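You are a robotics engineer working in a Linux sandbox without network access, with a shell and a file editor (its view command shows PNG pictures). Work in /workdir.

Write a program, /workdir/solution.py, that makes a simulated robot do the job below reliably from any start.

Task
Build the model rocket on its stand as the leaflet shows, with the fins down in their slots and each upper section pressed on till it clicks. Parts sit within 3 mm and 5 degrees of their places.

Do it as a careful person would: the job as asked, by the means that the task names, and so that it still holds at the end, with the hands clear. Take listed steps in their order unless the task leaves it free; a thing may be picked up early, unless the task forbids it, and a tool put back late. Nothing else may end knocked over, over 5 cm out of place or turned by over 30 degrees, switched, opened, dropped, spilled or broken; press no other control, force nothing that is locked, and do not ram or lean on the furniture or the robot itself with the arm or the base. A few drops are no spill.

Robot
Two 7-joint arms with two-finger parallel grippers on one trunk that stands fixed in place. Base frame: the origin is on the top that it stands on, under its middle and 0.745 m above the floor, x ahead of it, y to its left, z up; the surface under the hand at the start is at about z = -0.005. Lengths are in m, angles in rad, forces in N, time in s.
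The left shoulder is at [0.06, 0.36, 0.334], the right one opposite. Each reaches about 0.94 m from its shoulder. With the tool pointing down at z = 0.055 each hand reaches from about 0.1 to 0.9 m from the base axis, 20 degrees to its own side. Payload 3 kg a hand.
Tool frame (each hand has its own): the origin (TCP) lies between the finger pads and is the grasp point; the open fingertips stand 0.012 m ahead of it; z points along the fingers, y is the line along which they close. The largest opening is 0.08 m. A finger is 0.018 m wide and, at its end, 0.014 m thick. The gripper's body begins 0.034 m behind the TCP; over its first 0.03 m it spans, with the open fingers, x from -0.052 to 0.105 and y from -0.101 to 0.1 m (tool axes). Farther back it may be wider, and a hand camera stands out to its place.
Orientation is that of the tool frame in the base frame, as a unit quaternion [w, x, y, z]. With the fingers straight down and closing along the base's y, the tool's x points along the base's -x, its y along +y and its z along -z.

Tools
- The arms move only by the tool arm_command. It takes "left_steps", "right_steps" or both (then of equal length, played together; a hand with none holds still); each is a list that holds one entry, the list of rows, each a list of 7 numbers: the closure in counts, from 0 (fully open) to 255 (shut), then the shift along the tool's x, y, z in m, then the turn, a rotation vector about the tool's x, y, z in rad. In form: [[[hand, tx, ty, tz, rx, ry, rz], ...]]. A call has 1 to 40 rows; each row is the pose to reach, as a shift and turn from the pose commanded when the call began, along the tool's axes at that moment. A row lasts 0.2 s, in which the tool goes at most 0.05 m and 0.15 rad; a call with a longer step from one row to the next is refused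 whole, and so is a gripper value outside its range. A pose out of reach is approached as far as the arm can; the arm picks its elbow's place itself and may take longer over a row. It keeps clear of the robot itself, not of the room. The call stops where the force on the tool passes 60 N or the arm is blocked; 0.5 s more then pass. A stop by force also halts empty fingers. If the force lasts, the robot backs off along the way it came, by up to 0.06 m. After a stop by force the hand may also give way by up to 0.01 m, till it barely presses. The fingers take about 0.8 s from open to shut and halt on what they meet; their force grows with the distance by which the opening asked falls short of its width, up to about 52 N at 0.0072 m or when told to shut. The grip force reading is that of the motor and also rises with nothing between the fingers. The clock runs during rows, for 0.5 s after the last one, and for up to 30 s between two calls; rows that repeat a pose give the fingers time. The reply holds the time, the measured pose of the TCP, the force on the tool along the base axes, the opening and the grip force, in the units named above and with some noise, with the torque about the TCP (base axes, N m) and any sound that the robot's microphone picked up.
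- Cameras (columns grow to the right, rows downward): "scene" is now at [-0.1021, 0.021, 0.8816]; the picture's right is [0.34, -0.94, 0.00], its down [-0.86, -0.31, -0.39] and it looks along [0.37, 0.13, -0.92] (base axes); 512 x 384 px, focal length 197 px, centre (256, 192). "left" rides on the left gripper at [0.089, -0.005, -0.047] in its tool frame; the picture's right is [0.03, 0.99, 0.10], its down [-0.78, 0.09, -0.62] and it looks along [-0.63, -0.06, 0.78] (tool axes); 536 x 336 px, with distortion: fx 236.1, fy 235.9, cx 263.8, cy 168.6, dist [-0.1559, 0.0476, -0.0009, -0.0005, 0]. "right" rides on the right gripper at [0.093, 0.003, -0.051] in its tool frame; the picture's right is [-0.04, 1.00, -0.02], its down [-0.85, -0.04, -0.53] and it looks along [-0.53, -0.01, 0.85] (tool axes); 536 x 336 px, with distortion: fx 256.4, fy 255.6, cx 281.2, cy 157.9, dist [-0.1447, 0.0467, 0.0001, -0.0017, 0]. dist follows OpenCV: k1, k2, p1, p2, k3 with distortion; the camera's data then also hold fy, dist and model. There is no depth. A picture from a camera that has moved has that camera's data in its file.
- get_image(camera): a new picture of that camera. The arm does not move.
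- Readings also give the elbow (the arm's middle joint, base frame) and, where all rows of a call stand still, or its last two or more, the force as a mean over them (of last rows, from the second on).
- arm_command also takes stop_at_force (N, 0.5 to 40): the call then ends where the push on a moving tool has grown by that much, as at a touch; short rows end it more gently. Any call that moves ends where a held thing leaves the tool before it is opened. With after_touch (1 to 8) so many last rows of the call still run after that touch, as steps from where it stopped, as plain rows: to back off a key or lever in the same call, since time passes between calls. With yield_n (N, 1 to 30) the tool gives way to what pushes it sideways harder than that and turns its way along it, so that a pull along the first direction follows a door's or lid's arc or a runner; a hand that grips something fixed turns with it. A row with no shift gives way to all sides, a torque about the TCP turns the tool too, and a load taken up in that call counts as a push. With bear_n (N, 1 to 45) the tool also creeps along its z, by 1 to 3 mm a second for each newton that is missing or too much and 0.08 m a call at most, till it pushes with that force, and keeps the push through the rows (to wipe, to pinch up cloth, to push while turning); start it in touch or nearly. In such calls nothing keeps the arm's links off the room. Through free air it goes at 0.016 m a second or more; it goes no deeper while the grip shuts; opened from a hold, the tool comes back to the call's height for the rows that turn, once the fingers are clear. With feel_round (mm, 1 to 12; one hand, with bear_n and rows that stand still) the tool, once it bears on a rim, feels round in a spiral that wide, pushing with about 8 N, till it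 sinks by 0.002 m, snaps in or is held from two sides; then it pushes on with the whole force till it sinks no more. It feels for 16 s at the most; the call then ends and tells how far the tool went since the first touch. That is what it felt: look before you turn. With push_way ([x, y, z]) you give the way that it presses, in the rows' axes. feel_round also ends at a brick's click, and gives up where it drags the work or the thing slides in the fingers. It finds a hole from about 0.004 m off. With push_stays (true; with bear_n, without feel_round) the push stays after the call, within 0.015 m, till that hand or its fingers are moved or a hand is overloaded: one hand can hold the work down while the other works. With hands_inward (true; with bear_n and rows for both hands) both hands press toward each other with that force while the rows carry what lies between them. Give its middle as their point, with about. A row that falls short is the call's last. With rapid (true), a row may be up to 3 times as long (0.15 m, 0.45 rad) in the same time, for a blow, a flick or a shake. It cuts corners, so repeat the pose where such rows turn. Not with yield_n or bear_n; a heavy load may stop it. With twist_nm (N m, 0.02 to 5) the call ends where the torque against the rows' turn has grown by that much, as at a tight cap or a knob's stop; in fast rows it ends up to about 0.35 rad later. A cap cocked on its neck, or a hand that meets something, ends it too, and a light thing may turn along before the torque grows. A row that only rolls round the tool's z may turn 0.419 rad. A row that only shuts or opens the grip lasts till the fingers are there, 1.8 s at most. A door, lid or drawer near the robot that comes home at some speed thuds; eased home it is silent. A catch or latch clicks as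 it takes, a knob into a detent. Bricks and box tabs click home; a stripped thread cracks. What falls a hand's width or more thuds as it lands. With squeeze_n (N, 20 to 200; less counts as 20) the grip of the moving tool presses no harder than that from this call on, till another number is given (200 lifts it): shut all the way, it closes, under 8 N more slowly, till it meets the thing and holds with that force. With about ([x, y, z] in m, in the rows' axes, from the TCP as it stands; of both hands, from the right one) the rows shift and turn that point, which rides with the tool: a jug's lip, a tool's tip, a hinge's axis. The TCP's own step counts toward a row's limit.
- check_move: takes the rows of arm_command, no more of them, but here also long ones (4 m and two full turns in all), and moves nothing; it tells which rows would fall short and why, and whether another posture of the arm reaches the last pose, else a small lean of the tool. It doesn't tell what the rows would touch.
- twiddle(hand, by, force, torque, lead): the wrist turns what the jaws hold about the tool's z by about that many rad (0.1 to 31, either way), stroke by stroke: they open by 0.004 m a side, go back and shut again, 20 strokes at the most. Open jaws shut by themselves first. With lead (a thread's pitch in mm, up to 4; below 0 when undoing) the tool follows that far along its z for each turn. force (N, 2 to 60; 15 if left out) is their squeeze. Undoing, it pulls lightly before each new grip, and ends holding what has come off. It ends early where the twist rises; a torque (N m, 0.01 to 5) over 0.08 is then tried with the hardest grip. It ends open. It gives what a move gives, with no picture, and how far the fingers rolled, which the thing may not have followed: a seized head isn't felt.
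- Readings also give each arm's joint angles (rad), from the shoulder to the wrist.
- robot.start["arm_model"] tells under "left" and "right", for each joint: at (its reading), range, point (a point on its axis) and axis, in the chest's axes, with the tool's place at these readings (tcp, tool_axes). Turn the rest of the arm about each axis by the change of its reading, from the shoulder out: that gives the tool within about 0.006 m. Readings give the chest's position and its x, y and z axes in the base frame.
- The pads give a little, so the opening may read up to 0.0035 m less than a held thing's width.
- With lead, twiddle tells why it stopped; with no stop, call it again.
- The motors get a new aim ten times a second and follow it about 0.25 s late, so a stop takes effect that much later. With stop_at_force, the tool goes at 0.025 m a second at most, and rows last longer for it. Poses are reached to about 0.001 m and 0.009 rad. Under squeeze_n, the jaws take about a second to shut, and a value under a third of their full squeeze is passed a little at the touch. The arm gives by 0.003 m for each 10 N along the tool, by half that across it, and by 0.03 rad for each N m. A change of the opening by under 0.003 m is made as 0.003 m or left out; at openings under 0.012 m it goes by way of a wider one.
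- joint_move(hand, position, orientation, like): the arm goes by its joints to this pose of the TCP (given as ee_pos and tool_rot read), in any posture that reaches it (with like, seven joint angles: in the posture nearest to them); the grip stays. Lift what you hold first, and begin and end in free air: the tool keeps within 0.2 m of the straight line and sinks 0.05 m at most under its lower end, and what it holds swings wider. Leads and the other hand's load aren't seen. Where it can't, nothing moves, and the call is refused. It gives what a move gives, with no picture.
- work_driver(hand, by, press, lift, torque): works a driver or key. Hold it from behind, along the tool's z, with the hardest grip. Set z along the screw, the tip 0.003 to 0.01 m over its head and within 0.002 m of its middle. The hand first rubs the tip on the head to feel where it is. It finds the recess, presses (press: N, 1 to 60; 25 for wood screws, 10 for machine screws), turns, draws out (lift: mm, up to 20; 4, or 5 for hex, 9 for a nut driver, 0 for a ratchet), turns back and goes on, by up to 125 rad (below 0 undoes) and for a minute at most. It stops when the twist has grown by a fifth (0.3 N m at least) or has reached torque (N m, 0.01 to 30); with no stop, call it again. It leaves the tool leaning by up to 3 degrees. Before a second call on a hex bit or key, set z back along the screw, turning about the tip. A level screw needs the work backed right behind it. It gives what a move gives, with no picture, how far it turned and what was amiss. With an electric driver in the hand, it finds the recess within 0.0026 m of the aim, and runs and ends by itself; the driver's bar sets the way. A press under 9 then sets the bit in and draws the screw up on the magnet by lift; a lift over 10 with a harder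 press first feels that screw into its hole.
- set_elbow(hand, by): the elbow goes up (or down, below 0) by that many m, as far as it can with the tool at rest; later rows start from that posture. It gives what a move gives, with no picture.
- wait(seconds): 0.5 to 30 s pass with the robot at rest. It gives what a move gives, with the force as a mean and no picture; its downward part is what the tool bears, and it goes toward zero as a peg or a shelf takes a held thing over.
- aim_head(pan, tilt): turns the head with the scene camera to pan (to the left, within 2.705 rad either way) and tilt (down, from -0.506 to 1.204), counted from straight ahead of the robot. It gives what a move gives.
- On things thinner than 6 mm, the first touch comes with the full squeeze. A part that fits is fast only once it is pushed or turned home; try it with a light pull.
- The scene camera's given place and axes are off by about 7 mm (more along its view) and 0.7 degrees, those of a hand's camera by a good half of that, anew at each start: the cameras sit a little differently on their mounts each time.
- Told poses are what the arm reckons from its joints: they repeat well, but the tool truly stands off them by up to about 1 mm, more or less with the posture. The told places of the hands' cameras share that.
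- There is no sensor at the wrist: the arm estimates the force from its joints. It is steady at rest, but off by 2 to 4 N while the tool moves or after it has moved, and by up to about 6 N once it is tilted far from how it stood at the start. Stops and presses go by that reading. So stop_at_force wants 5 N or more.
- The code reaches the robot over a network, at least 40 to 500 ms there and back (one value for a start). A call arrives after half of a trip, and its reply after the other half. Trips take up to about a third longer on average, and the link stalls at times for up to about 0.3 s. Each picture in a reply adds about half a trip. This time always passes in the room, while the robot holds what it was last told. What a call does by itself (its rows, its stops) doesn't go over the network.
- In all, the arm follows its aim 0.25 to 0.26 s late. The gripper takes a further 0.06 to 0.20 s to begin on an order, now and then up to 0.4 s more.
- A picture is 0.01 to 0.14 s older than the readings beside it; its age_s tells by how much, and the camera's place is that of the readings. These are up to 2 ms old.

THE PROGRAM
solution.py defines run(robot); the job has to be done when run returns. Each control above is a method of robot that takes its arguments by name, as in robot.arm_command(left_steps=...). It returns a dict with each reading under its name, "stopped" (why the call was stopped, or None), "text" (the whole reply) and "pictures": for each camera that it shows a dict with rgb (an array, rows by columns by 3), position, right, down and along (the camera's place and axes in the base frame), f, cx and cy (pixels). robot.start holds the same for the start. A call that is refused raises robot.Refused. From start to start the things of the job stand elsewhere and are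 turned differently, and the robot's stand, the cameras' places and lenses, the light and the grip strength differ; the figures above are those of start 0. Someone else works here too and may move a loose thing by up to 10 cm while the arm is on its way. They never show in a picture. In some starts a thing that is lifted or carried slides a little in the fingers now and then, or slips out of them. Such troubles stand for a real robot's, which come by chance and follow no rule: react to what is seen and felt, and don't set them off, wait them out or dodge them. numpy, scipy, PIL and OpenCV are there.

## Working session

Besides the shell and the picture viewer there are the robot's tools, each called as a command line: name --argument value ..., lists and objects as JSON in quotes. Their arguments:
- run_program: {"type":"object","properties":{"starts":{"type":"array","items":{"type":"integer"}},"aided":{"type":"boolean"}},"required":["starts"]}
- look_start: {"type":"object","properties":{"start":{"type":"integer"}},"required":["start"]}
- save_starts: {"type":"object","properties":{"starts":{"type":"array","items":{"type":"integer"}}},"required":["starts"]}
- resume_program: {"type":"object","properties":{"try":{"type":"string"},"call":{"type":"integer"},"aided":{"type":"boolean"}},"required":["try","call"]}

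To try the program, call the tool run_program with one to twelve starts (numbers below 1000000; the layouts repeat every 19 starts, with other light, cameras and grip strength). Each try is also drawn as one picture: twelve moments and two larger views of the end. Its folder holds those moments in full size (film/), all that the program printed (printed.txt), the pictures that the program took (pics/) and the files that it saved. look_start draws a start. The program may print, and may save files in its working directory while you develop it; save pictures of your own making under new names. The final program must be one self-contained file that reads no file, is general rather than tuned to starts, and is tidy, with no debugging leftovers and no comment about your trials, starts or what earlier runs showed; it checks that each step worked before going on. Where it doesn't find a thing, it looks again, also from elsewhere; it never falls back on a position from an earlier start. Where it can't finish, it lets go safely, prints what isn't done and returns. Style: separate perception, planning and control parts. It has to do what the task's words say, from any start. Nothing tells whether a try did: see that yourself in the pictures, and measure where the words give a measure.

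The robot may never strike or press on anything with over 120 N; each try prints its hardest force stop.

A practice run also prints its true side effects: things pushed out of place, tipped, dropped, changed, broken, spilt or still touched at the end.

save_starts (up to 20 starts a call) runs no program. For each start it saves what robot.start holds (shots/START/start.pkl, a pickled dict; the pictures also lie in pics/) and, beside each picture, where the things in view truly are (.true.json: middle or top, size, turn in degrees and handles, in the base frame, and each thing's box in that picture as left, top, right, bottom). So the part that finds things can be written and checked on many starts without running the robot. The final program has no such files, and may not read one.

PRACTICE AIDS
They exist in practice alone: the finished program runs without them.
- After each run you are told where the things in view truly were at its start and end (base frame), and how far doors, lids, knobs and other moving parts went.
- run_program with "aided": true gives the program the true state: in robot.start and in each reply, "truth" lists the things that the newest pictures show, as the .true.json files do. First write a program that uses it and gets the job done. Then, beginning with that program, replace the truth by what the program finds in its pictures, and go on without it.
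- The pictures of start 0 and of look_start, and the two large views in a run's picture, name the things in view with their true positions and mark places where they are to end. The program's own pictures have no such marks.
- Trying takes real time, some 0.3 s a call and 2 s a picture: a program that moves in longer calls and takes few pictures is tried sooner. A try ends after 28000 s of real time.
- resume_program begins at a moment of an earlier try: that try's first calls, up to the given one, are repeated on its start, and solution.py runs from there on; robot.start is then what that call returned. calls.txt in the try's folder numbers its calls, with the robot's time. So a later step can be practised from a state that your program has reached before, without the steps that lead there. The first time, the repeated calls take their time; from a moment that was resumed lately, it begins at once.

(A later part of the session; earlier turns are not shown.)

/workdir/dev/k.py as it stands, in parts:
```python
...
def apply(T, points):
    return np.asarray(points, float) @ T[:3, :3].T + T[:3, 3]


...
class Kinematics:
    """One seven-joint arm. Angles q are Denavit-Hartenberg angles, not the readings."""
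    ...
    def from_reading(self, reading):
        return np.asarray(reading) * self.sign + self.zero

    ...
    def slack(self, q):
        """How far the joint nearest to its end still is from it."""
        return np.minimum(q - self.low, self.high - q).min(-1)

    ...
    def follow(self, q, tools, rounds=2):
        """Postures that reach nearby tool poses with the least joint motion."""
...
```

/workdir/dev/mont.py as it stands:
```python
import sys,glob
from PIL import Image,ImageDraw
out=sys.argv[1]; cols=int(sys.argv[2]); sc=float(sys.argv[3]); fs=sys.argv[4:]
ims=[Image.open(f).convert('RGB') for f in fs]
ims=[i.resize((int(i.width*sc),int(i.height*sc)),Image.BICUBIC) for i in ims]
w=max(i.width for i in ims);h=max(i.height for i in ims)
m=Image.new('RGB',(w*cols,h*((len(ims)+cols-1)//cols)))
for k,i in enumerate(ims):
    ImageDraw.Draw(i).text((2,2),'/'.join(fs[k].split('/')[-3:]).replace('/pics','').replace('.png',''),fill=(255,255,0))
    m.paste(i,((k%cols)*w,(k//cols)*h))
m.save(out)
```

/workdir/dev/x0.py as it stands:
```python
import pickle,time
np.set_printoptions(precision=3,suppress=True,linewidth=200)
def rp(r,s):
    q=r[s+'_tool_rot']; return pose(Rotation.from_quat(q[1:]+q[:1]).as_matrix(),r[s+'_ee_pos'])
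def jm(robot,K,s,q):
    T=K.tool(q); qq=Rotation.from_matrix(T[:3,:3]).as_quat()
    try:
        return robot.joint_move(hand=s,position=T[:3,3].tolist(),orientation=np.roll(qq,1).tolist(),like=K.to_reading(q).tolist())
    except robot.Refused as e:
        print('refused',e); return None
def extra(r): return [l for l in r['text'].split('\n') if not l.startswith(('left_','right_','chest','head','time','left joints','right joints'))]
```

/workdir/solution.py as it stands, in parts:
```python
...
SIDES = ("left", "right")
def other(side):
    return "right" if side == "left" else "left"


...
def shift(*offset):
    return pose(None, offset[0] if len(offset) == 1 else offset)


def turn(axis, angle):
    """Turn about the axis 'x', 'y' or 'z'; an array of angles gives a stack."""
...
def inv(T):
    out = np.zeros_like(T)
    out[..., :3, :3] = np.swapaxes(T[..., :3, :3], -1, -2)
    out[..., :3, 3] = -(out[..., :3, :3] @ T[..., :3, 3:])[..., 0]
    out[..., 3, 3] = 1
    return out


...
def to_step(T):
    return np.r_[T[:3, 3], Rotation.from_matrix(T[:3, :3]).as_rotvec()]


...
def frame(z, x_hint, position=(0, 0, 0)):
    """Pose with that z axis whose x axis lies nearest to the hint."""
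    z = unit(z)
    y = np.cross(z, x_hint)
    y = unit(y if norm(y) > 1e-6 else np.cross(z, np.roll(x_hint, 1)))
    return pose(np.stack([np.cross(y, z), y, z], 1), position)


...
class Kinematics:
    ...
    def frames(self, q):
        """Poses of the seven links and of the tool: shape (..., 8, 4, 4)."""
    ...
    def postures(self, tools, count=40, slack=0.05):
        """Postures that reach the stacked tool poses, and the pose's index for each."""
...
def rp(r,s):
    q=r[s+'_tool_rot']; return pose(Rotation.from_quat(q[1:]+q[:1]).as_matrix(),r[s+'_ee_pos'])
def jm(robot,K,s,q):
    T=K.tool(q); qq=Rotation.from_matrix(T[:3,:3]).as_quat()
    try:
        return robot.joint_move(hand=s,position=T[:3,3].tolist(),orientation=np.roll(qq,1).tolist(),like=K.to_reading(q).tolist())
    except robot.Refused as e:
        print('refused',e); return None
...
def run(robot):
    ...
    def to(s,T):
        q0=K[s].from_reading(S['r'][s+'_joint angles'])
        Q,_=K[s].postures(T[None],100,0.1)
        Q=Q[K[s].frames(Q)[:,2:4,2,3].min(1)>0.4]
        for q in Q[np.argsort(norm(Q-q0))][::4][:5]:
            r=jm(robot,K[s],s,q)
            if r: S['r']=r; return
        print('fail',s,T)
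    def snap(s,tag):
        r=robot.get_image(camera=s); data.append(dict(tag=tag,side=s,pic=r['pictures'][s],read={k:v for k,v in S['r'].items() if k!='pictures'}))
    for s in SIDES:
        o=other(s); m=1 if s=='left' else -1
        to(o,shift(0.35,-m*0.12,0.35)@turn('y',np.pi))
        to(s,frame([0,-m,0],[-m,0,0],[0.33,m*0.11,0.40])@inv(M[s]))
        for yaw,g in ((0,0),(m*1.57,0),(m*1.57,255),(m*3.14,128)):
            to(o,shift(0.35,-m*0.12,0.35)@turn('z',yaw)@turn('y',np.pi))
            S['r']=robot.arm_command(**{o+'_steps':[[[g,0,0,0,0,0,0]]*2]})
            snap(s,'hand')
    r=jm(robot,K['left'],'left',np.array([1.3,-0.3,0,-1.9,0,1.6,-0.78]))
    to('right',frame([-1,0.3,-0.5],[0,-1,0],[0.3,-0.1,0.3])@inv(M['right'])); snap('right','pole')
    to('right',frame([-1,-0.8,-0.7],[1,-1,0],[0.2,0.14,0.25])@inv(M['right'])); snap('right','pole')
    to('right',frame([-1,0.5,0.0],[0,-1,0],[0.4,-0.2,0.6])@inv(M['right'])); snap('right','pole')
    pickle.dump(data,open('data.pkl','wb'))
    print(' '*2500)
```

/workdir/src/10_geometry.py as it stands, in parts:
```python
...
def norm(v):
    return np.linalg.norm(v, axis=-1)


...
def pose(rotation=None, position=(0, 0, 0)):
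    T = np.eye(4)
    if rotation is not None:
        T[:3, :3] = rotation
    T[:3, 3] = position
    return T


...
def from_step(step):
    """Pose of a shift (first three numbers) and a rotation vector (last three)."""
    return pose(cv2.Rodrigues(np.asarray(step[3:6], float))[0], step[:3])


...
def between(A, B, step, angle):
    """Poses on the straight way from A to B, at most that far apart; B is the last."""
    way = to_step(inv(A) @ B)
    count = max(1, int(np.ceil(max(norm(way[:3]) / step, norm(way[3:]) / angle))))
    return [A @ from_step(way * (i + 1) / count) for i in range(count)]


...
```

run_program --starts '[16]' --aided true

```text
start 16: the program ran to its end; ended at 59 s after 44 calls; force stops 0; side effects: none; picture: runs/005_start16/film.png
truly, at the start (base frame, m): rocket stand middle [0.223, -0.053, 0.026], turned -119.0 degrees; fin can middle [0.094, -0.205, 0.02], turned -2.0 degrees; rocket fin middle [0.36, -0.158, 0.019], turned 22.0 degrees; rocket fin middle [0.377, -0.207, 0.019], turned 22.0 degrees; rocket fin middle [0.396, -0.254, 0.019], turned 22.0 degrees; body tube middle [0.437, -0.056, 0.011], turned -42.0 degrees; payload bay middle [0.189, 0.129, 0.009], turned -71.0 degrees; nose cone middle [0.112, 0.087, 0.005], turned 46.0 degrees; leaflet middle [0.633, -0.038, 0.113], turned -79.0 degrees; planet carrier middle [0.537, -0.493, 0.003], turned -28.0 degrees; leaflet middle [0.697, -0.506, 0.113], turned -88.0 degrees; ring gear middle [0.356, -0.49, 0.005], turned -42.0 degrees; quadcopter frame middle [0.835, 0.189, 0.006], turned 162.0 degrees; gearbox bridge middle [0.545, -0.65, -0.006], turned -87.0 degrees; gearbox base middle [0.433, -0.662, 0.018], turned -85.0 degrees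; leaflet middle [0.478, 0.362, 0.113], turned 96.0 degrees
truly, at the end (base frame, m): rocket stand middle [0.223, -0.053, 0.026], turned -119.0 degrees; fin can middle [0.094, -0.205, 0.02], turned -2.0 degrees; rocket fin middle [0.36, -0.158, 0.019], turned 22.0 degrees; rocket fin middle [0.377, -0.207, 0.019], turned 22.0 degrees; rocket fin middle [0.396, -0.254, 0.019], turned 22.0 degrees; body tube middle [0.437, -0.056, 0.011], turned -42.0 degrees; payload bay middle [0.189, 0.129, 0.009], turned -71.0 degrees; nose cone middle [0.112, 0.087, 0.005], turned 46.0 degrees
```

```bash
cd /workdir; cut -c1-200 runs/005_start16/printed.txt | head -30; python3 dev/mont.py v/a.png 3 1 $(ls runs/005_start16/pics/*.png | tail -n +4)
```

```text
refused it found no way there; nothing moved
refused it found no way there; nothing moved
refused it found no way there; nothing moved
refused it found no way there; nothing moved
refused it found no way there; nothing moved
fail left [[ 0.046 -0.998  0.045  0.325]
 [ 0.572 -0.01  -0.82   0.018]
 [ 0.819  0.064  0.57   0.359]
 [ 0.     0.     0.     1.   ]]
refused it found no way there; nothing moved
refused it found no way there; nothing moved
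refused it found no way there; nothing moved
refused it found no way there; nothing moved
refused it found no way there; nothing moved
fail right [[-0.077  0.997  0.006  0.338]
 [-0.571 -0.049  0.82  -0.016]
 [ 0.818  0.059  0.573  0.354]
 [ 0.     0.     0.     1.   ]]
                                                                                                                                                                                                        
```

View /workdir/v/a.png

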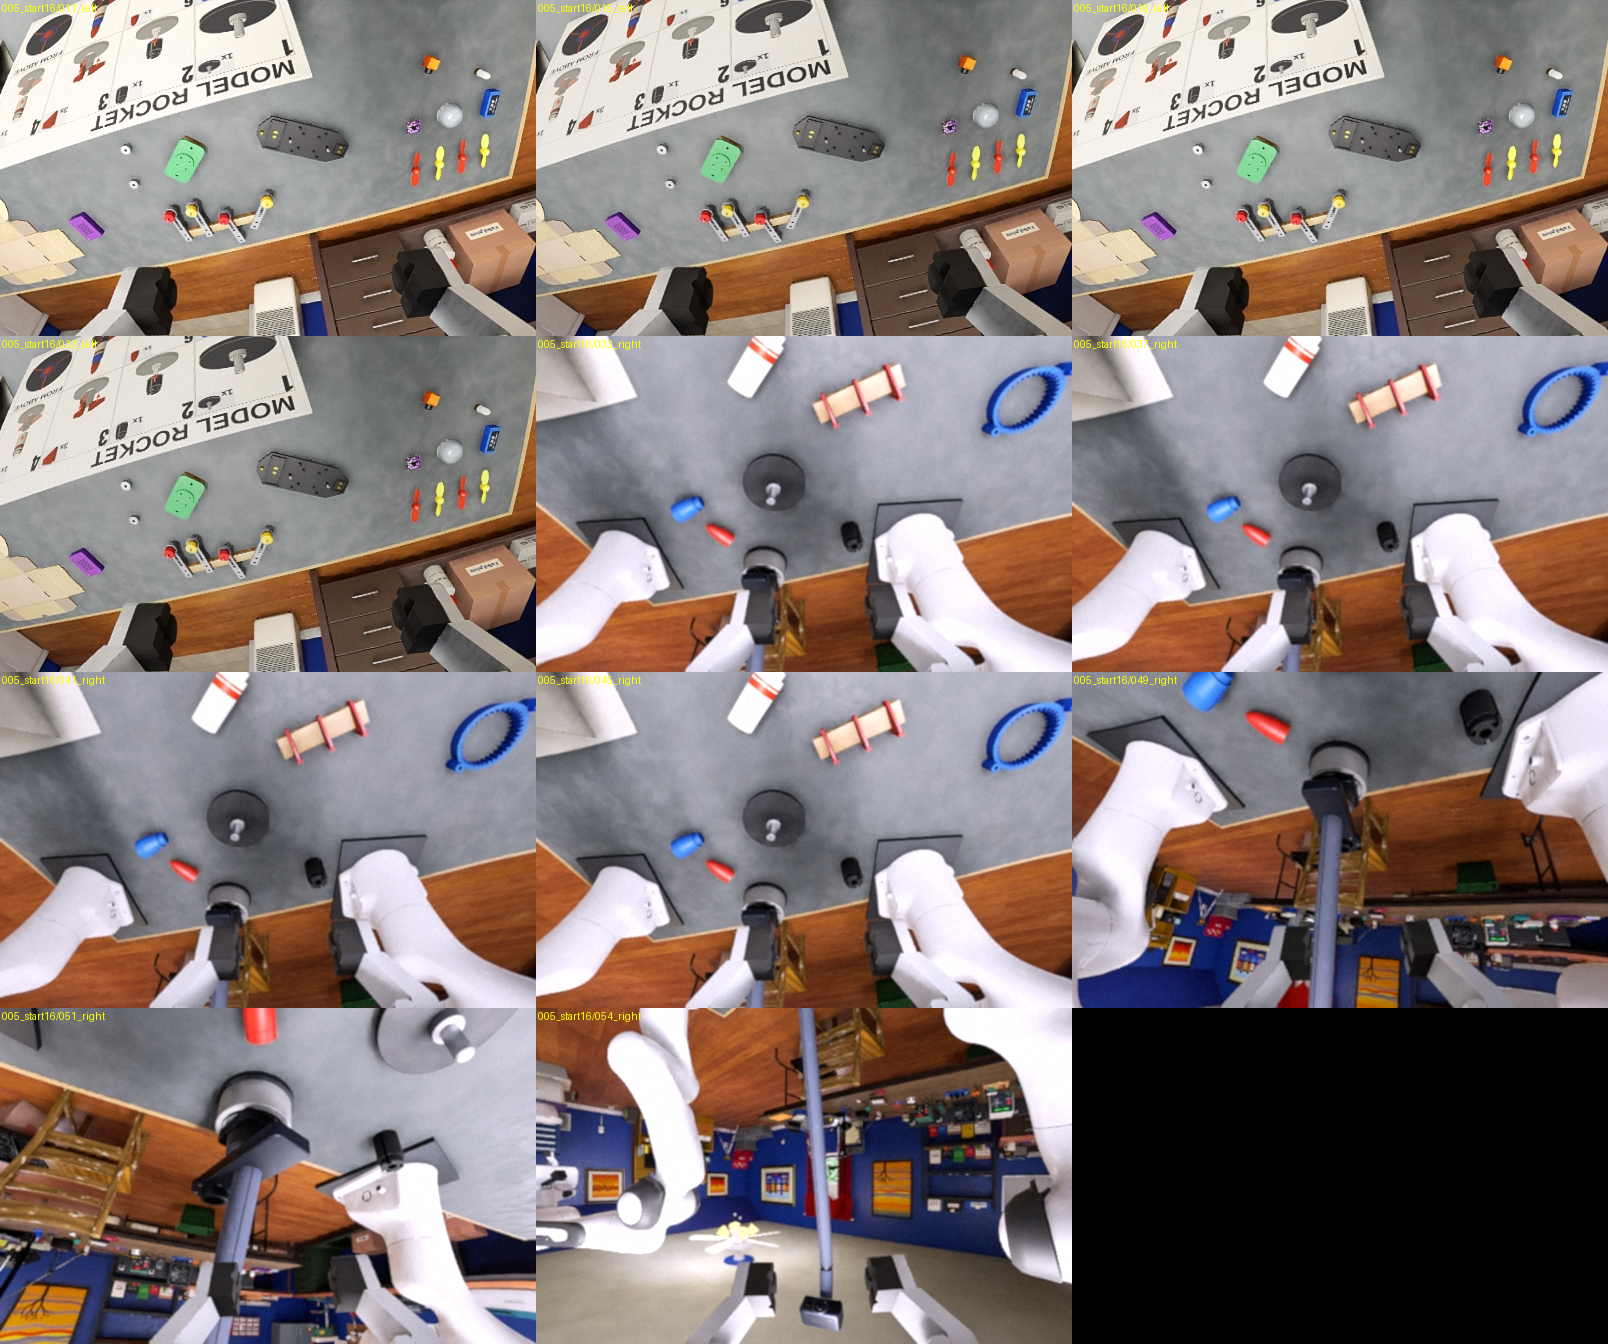

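```bash
cd /workdir; python3 - <<'E'
s=open('solution.py').read()
s=s.replace("to(s,frame([0,-m,0],[-m,0,0],[0.33,m*0.11,0.40])@inv(M[s]))","to(s,frame([0,-m,-0.35],[m,0,0],[0.36,m*0.16,0.40])@inv(M[s]))")
a=s.index("    r=jm(robot,K['left'],'left',np.array([1.3")
s=s[:a]+'''
    rng=np.random.default_rng(1); log=[]
    for s in ('right','left'):
        o=other(s); m=1 if o=='left' else -1
        S['r']=jm(robot,K[o],o,np.array([m*1.57,-0.0,0,-1.7,0,1.6,-m*0.78]))
        if s=='right':
            to('right',frame([-0.6,-1,-0.3],[1,-0.6,0],[0.2,0.12,0.25])@inv(M['right'])); snap('right','pole')
            to('right',frame([-0.8,1,-0.6],[-1,-0.8,0],[0.3,-0.2,0.25])@inv(M['right'])); snap('right','pole')
            to('right',frame([-1,0.5,0.0],[0,-1,0],[0.4,-0.2,0.6])@inv(M['right'])); snap('right','pole')
        else:
            to('left',frame([-1,-0.8,0.0],[0,-1,0],[0.3,0.25,0.6])@inv(M['left'])); snap('left','pole')
        n=0
        while n<10:
            T=shift(rng.uniform([0.2,-0.15,0.2],[0.3,0.15,0.3]))@turn('z',rng.uniform(-3.14,3.14))@turn('y',np.pi+rng.uniform(-0.7,0.7))
            Q,_=K[s].postures(T[None],60,0.3)
            if not len(Q): continue
            F=K[s].frames(Q); Q=Q[(F[:,2:6,2,3].min(1)>0.36)]
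            if not len(Q): continue
            r=jm(robot,K[s],s,Q[rng.integers(len(Q))])
            if not r: continue
            S['r']=r; n+=1; T=rp(r,s)
            for tgt in ([0,0,0.02],[0,0,0.02],[0,0,0.15],[-.03,0,0.35],[0.06,.36,0.03],[0.06,-.36,0.03],[0.06,.36,0.2],[0.06,-.36,0.2],[-0.1,m*.2,0.03],[-0.1,-m*.15,0.03],[-0.0,m*.3,0.03],[-0.1,m*.15,0.2]):
                G=T.copy(); G[:3,3]=tgt+rng.normal(size=3)*0.02
                d=to_step(inv(T)@G); w=time.time()
                c=robot.check_move(**{s+'_steps':[[[0]+(d*(i+1)/30).tolist() for i in range(30)]]})
                log.append((s,{k:r[k+'_joint angles'] for k in SIDES},T,d,c['text'],time.time()-w))
    pickle.dump(log,open('log.pkl','wb'))
    pickle.dump(data,open('data.pkl','wb'))
    print(' '*2500)
'''
open('solution.py','w').write(s)
E
```

```text
(no output)
```

run_program --starts '[0]' --aided true

```text
start 0: the program ran to its end; ended at 176 s after 302 calls; force stops 0; side effects: none; picture: runs/006_start0/film.png
truly, at the start (base frame, m): rocket stand middle [0.243, 0.085, 0.029], turned -99.0 degrees; fin can middle [0.314, 0.251, 0.023], turned 119.0 degrees; rocket fin middle [0.368, -0.014, 0.021], turned -15.0 degrees; body tube middle [0.107, 0.194, 0.015], turned -9.0 degrees; payload bay middle [0.369, 0.06, 0.013], turned -77.0 degrees; nose cone middle [0.371, 0.148, 0.008], turned 31.0 degrees; leaflet middle [0.568, 0.413, 0.117], turned 85.0 degrees; leaflet middle [0.559, -0.007, 0.117], turned -94.0 degrees; leaflet middle [0.479, -0.475, 0.117], turned -95.0 degrees; deck nut middle [0.731, -0.201, 0.002], turned 125.0 degrees; fin holder middle [0.356, -0.063, 0.003], turned -105.0 degrees; deck nut middle [0.81, -0.222, 0.002],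 turned 63.0 degrees; planet carrier middle [0.334, -0.424, 0.007], turned -124.0 degrees; flight camera middle [0.779, 0.348, 0.006], turned 16.0 degrees
truly, at the end (base frame, m): rocket stand middle [0.243, 0.085, 0.029], turned -99.0 degrees; fin can middle [0.314, 0.251, 0.023], turned 119.0 degrees; body tube middle [0.107, 0.194, 0.015], turned -9.0 degrees; nose cone middle [0.371, 0.148, 0.008], turned 31.0 degrees; ring gear middle [0.195, -0.361, 0.009], turned -95.0 degrees; leaflet middle [0.559, -0.007, 0.117], turned -94.0 degrees; planet carrier middle [0.334, -0.424, 0.007], turned -124.0 degrees; leaflet middle [0.479, -0.475, 0.117], turned -95.0 degrees
```

```bash
cd /workdir; cut -c1-200 runs/006_start0/printed.txt | head -30; cat > t6.py <<'E'
import sys,pickle,time; sys.path.insert(0,'dev')
from k import *
exec(open('dev/x0.py').read())
D=pickle.load(open('runs/006_start0/data.pkl','rb'))
def proj(p,X):
    R=np.stack([p['right'],p['down'],p['along']]); K=np.array([[p['f'],0,p['cx']],[0,p['fy'],p['cy']],[0,0,1]])
    return cv2.projectPoints((X.reshape(-1,3)-p['position'])@R.T,np.zeros(3),np.zeros(3),K,p['dist'])[0][:,0].reshape(X.shape[:-1]+(2,))
tiles=[]
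for i,d in enumerate(D):
    if d['tag']!='hand' or i in (6,7): continue
    T=rp(d['read'],other(d['side']))
    a,b=np.meshgrid(np.arange(-0.13,0.13,0.0005),np.arange(-0.2,0.03,0.0005))
    X=np.stack([a,a*0,b],-1) if i%4 in (0,3) else np.stack([a*0,a,b],-1)
    u=proj(d['pic'],apply(T,X)).astype(np.float32)
    im=cv2.remap(d['pic']['rgb'],u[...,0],u[...,1],cv2.INTER_CUBIC)
    for k in range(20,520,40): im[::4,k]=(0,255,0) if k!=260 else (255,0,0)
    for k in range(0,460,40): im[k,::4]=(0,255,0) if k!=400 else (255,0,0)
    tiles.append(im)
cv2.imwrite('v/a.png',np.vstack([np.hstack(tiles[:3]),np.hstack(tiles[3:6])])[:,:,::-1])
L=pickle.load(open('runs/006_start0/log.pkl','rb'))
print(np.mean([l[-1] for l in L]),L[0][4],L[5][4])
E
python3 t6.py
```

```text
refused it found no way there; nothing moved
refused it found no way there; nothing moved
refused it found no way there; nothing moved
                                                                                                                                                                                                        
0.25373971462249756 right hand would fall short: row 22, 23, 24, 25, 26, 27, 28, 29, 30 (row 22: the arm would meet the robot's body; short by 0.012 m and 0.0 rad; no clear posture reaches the last pose from here) right hand would fall short: row 17, 18, 19, 20, 21, 22, 23, 24, 25, 26, 27, 28, 29, 30 (row 17: joint 4 at its end (1 is at the shoulder); short by 0.012 m and 0.0 rad; no clear posture reaches the last pose from here)
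```

View /workdir/v/a.png

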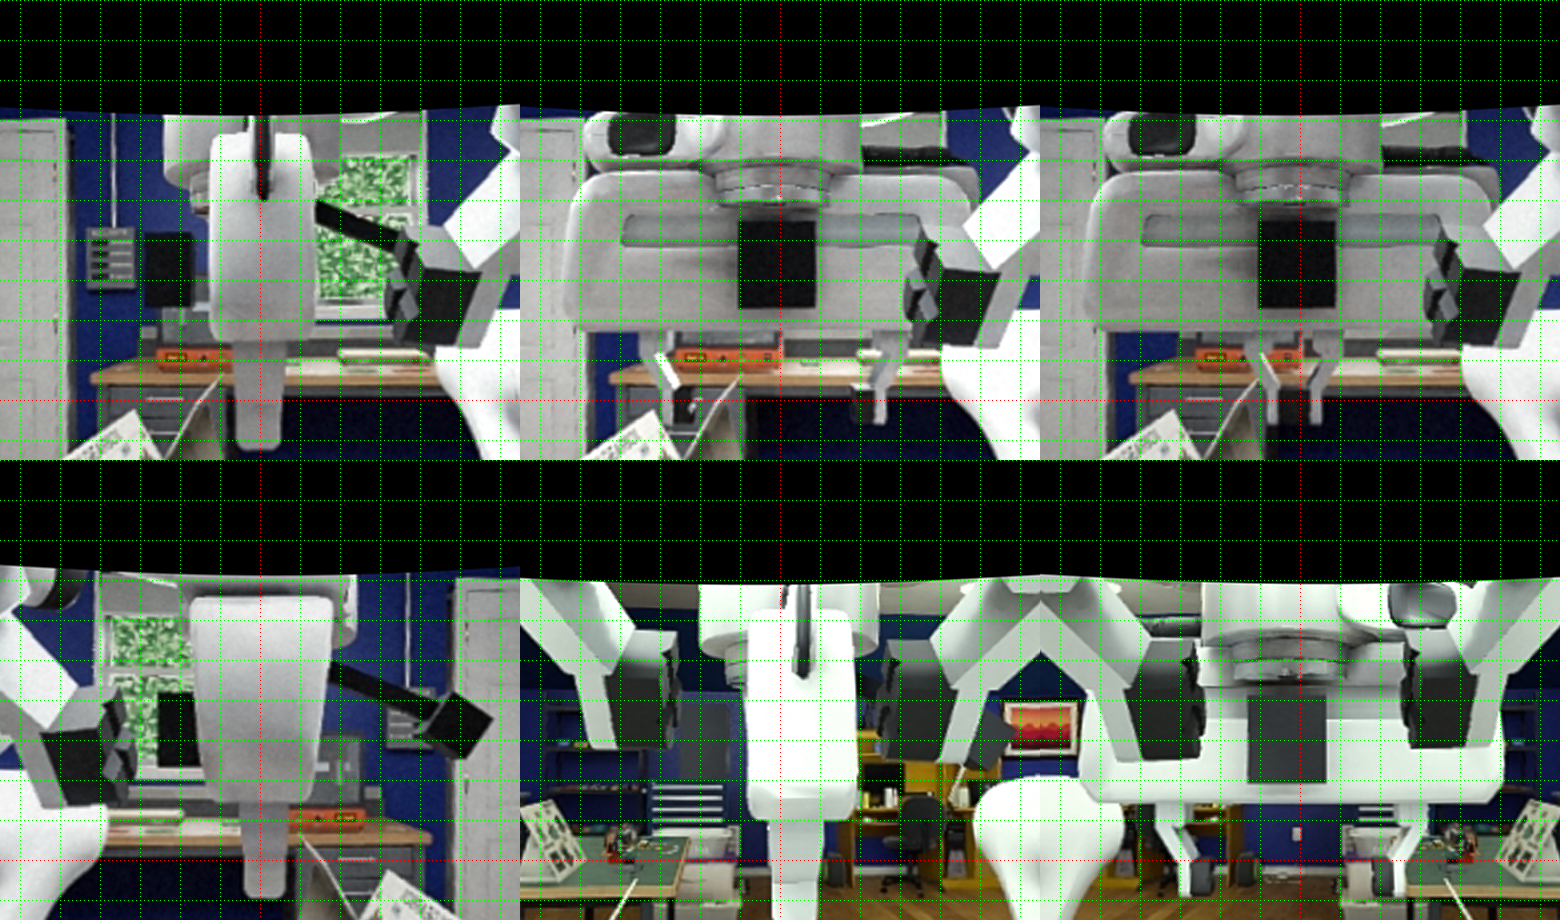

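```bash
cd /workdir; cat > t7.py <<'E'
exec(open('t6.py').read().split('tiles=[]')[0])
tiles=[]
for i,d in enumerate(D):
    if d['tag']!='pole': continue
    hi=len(tiles)>=2
    st=0.002 if hi else 0.0005
    a,b=np.meshgrid(np.arange(-240,160)*st,np.arange(480,-40,-1)*st)
    X=np.stack([a,a*0,b],-1)
    u=proj(d['pic'],X).astype(np.float32)
    im=cv2.remap(d['pic']['rgb'],u[...,0],u[...,1],cv2.INTER_CUBIC)
    im=(255*(im/255)**0.7).astype(np.uint8)
    for k in range(0,400,40): im[::4,k]=(0,255,0) if k!=240 else (255,0,0)
    for k in range(0,520,40): im[k,::4]=(0,255,0) if k!=480 else (255,0,0)
    tiles.append(im)
cv2.imwrite('v/a.png',np.hstack(tiles)[:,:,::-1])
E
python3 t7.py
```

```text
(no output)
```

View /workdir/v/a.png

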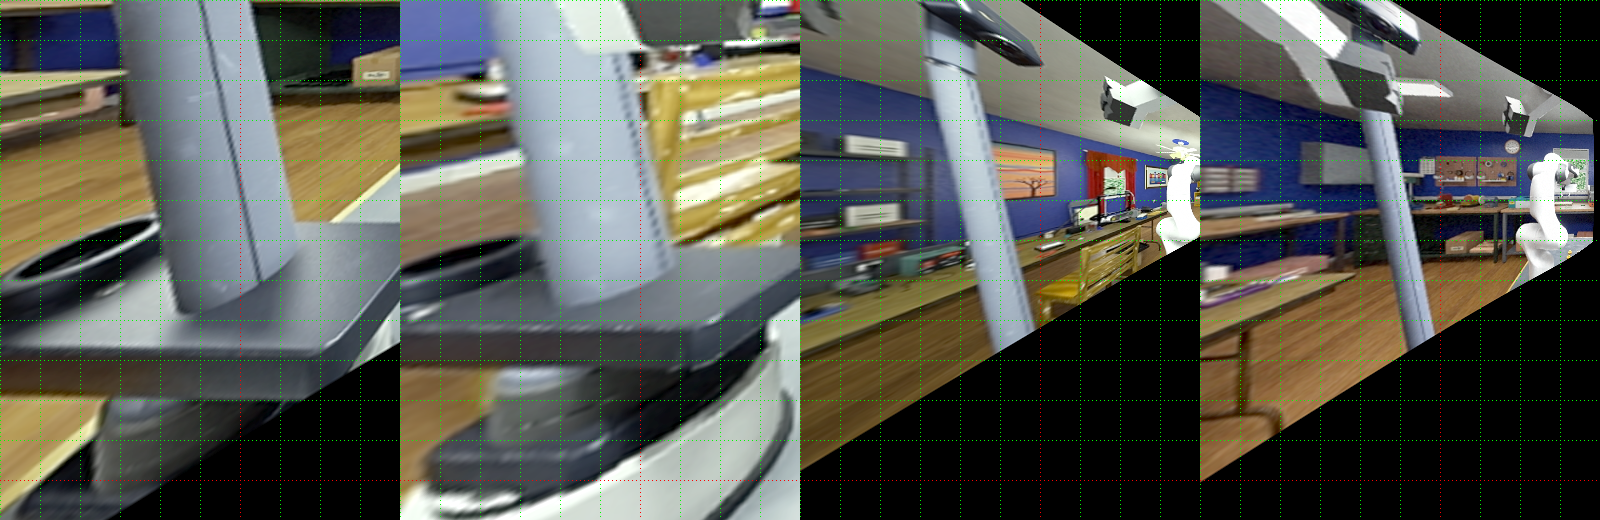

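```bash
cd /workdir; cat > t8.py <<'E'
exec(open('t6.py').read().split('tiles=[]')[0])
import re
st=pickle.load(open('shots/0/start.pkl','rb'))
K={s:Kinematics(st,s) for s in SIDES}
L=pickle.load(open('runs/006_start0/log.pkl','rb'))
def chain(a,b,r,n): return [tuple(np.add(a,np.subtract(b,a)*t))+(r,) for t in np.linspace(0,1,n)]
LINK=[chain((0,-.075,0),(0,-.03,0),.058,2)+chain((0,-.03,-.06),(0,0,-.17),.058,3),
 chain((0,0,.03),(0,0,.075),.058,2)+chain((0,-.06,.03),(0,-.17,0),.058,3),
 chain((0,0,-.1),(0.02,0.02,-.05),.057,2)+chain((.0825,.02,0),(.0825,.06,0),.054,2),
 chain((0,0,.02),(0,0,.06),.054,2)+chain((-.06,.05,0.02),(-.0825,.1,0),.057,2),
 chain((0,0,-.22),(0,.04,-.17),.055,2)+chain((0,.07,-.13),(0,.09,-.06),.035,3)+chain((0,.05,0),(0,.08,0),.05,2),
 [(0,0,0,.052),(.088,.035,0,.05),(.088,-.01,0,.05)],
 [(0,0,.075,.047),(.03,.03,.082,.03),(.052,.052,.085,.026)],
 [(0,y,z,.024) for y in np.linspace(-.082,.082,7) for z in (-.054,-.08)]+[(-.04,0,-.065,.024),(.097,0,-.065,.024),(.06,0,-.08,.012)]+[(0,s*y,z,.011) for s in (1,-1) for y,z in ((.047,.003),(.053,-.012),(.058,-.026))]]
def balls(k,q):
    F=k.frames(q)
    return np.concatenate([np.c_[apply(F[i],np.array(b)[:,:3]),np.array(b)[:,3],[i]*len(b),range(len(b))] for i,b in enumerate(LINK)])
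def sd(P,T,h,r):
    p=abs(apply(inv(T),P)); a=norm(np.maximum(p[:,:2]-h[:2],0))-r; b=p[:,2]-h[2]
    return np.hypot(np.maximum(a,0),np.maximum(b,0))+np.minimum(np.maximum(a,b),0)
FIX={'foot':(shift(0,0,.02),(0,0,.02),.06),'brk':(shift(-.055,0,.07),(.115,.03,.03),0),'pole':(frame([-.16,0,.75],[1,0,0],[-.085,0,.475]),(.005,0,.42),.021)}
out=[]
for s,js,T,d,text,_ in L:
    m=re.search(r"\(row (\d+): ([^;]*); short by ([\d.]+)",text)
    k=K[s]; q=k.from_reading(js[s])
    f=1 if not m else int(m[1])/30-float(m[3])/norm(d[:3])
    for Tt in between(T,T@from_step(d*f),0.01,0.1): q=k.follow(q,Tt)
    if k.slack(q)<0.05: continue
    B=balls(k,q); O=balls(K[other(s)],K[other(s)].from_reading(js[other(s)]))
    res={}
    fx=dict(FIX)
    for ss in SIDES:
        b=K[ss].shoulder*[1,1,0]; n='own' if ss==s else 'oth'
        fx[n+'base']=(shift(b+[-.04,0,.035]),(.04,0.02,.035),.075); fx[n+'col']=(shift(b+[-.015,0,.07]),(.015,0,.075),.06)
        fx[n+'plate']=(shift(b+[-.03,0,-.002]),(.13,.11,.003),0)
    for n,(Tp,h,r) in fx.items():
        dd=sd(B[:,:3],Tp,np.array(h),r)-B[:,3]; dd[B[:,4]<2]=9; i=dd.argmin(); res[n]=(dd[i],int(B[i,4]),int(B[i,5]))
    for n,A in (('otharm',O),('ownarm',B)):
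        dd=norm(B[:,None,:3]-A[None,:,:3])-B[:,None,3]-A[None,:,3]
        if n=='ownarm': dd[(B[:,None,4]-A[None,:,4]<3)]=9
        i,j=np.unravel_index(dd.argmin(),dd.shape); res[n+str(int(A[j,4]))]=(dd[i,j],int(B[i,4]),int(B[i,5]))
    why=m[2][-9:] if m else 'ok'
    it=sorted([x for x in res.items() if (x[0].startswith('oth')==(why=='other arm') or 'arm' not in x[0])],key=lambda x:x[1][0])[:2]
    out.append((why,it[0][0],it[0][1][1],round(it[0][1][0]*1000),it[0][1][2]))
import collections
G=collections.defaultdict(list)
for o in sorted(out): G[o[:3]].append('%d/%d'%o[3:])
for k,v in G.items(): print(k,' '.join(v))
E
python3 t8.py
```

```text
('ok', 'pole', 4) -38/6
('ok', 'pole', 6) 51/2
('ok', 'pole', 7) 0/14
("ot's body", 'brk', 7) -11/14 -11/17 -11/17 -11/17 -11/17 -11/17 -11/17 -11/17 -11/17 -11/20 -11/20 -11/20 -8/17 -8/17 -7/15 -7/20 -6/22 -5/6 -5/14 26/15
("ot's body", 'othbase', 7) 10/15 10/20 23/20 24/20
("ot's body", 'othcol', 7) 23/14 23/15 24/0 27/14 30/20 33/20 35/12 36/15 42/12 42/20 45/12
("ot's body", 'ownarm0', 4) -29/4
("ot's body", 'ownarm0', 5) 50/0 55/0
("ot's body", 'pole', 3) -11/3 3/3
("ot's body", 'pole', 4) -61/5 -48/0 -48/6 -44/6 -42/6 -35/1 -34/6 -28/6 -25/2 -24/6 -22/1 -22/6 -16/3 -15/2 -15/6 -12/6 -11/0 -4/3 1/6 39/0
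("ot's body", 'pole', 5) -17/0 -9/1 -8/2 -7/1 0/1 1/0 9/0 12/2 20/0 41/0 41/0 44/0
("ot's body", 'pole', 6) -42/2 -42/2 -38/2 -29/2 -21/2 -3/0 0/0 3/2 5/2 5/2 5/2 8/2 27/2 36/2
("ot's body", 'pole', 7) -22/17 -21/20 -19/15 -15/15 -14/15 -14/17 -13/15 -12/15 -11/15 -11/15 -11/15 -11/15 -10/15 -9/14 -8/0 -6/0 -6/1 -6/14 -5/0 -5/0 -5/0 -5/10 -5/14 -4/0 -4/0 -4/0 -4/10 -4/12 -4/14 -4/14 -3/0 -3/0 -3/1 -3/11 -3/13 -3/14 -2/0 -2/0 -2/0 -2/14 -2/17 0/12 1/12 7/13 23/0 43/12 45/12 47/12
('other arm', 'otharm0', 5) 10/1 12/1 14/1 14/1
('other arm', 'otharm0', 6) -2/2 22/2
('other arm', 'otharm0', 7) -15/15 -9/14 4/12 4/13 6/0 8/1 9/13 10/12 10/12 12/0 14/12 15/0 16/15 23/13
('other arm', 'otharm1', 5) 10/1 12/1 13/1
('other arm', 'otharm1', 6) -38/2 -35/2
('other arm', 'otharm1', 7) 6/13 12/13 16/15 19/13 19/13 21/13
('other arm', 'pole', 3) -38/3 -13/3 -10/3
('other arm', 'pole', 4) -4/0
```

```bash
cd /workdir; cat > t9.py <<'E'
exec(open('t6.py').read().split('tiles=[]')[0])
D=pickle.load(open('runs/003_start2/data.pkl','rb'))
D2=pickle.load(open('runs/005_start16/data.pkl','rb'))
rows=[]
for d in (D[10],D2[0]):
    T=rp(d['read'],d['side']); t=[]
    for s in (-1,1):
        u=proj(d['pic'],apply(T,np.array([[0,s*0.05,-0.004]])))[0].round()
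        im=cv2.getRectSubPix(d['pic']['rgb'],(111,85),tuple(u)); im=cv2.resize(im,None,fx=6,fy=6,interpolation=cv2.INTER_CUBIC)
        im=(255*(im/255)**0.7).astype(np.uint8)
        for x in (-.009,.009):
            for y in (.04,.054):
                for z in (-.006,.012):
                    v=(proj(d['pic'],apply(T,np.array([[x,s*y,z]])))[0]-u+[55.5,42.5])*6
                    cv2.circle(im,tuple(v.astype(int)),3,(255,0,0) if x>0 else (0,255,0),-1)
        t.append(im)
    rows.append(np.hstack(t))
cv2.imwrite('v/a.png',np.vstack(rows)[:,:,::-1])
M=[]
for i in range(20):
    st=pickle.load(open(f'shots/{i}/start.pkl','rb'))
    for s in SIDES:
        p=st['pictures'][s]; m=inv(rp(st,s))@pose(np.stack([p['right'],p['down'],p['along']],1),p['position']); M.append(np.r_[m[:3,3],m[:3,2],p['f'],p['cx'],p['cy'],p['rgb'].shape[:2]])
print(np.min(M,0),np.max(M,0))
E
python3 t9.py
```

```text
[  0.083  -0.006  -0.052  -0.63   -0.057   0.776 222.7   253.3   157.9   336.    536.   ] [  0.096   0.006  -0.045  -0.49    0.074   0.871 304.4   284.1   177.2   336.    536.   ]
```

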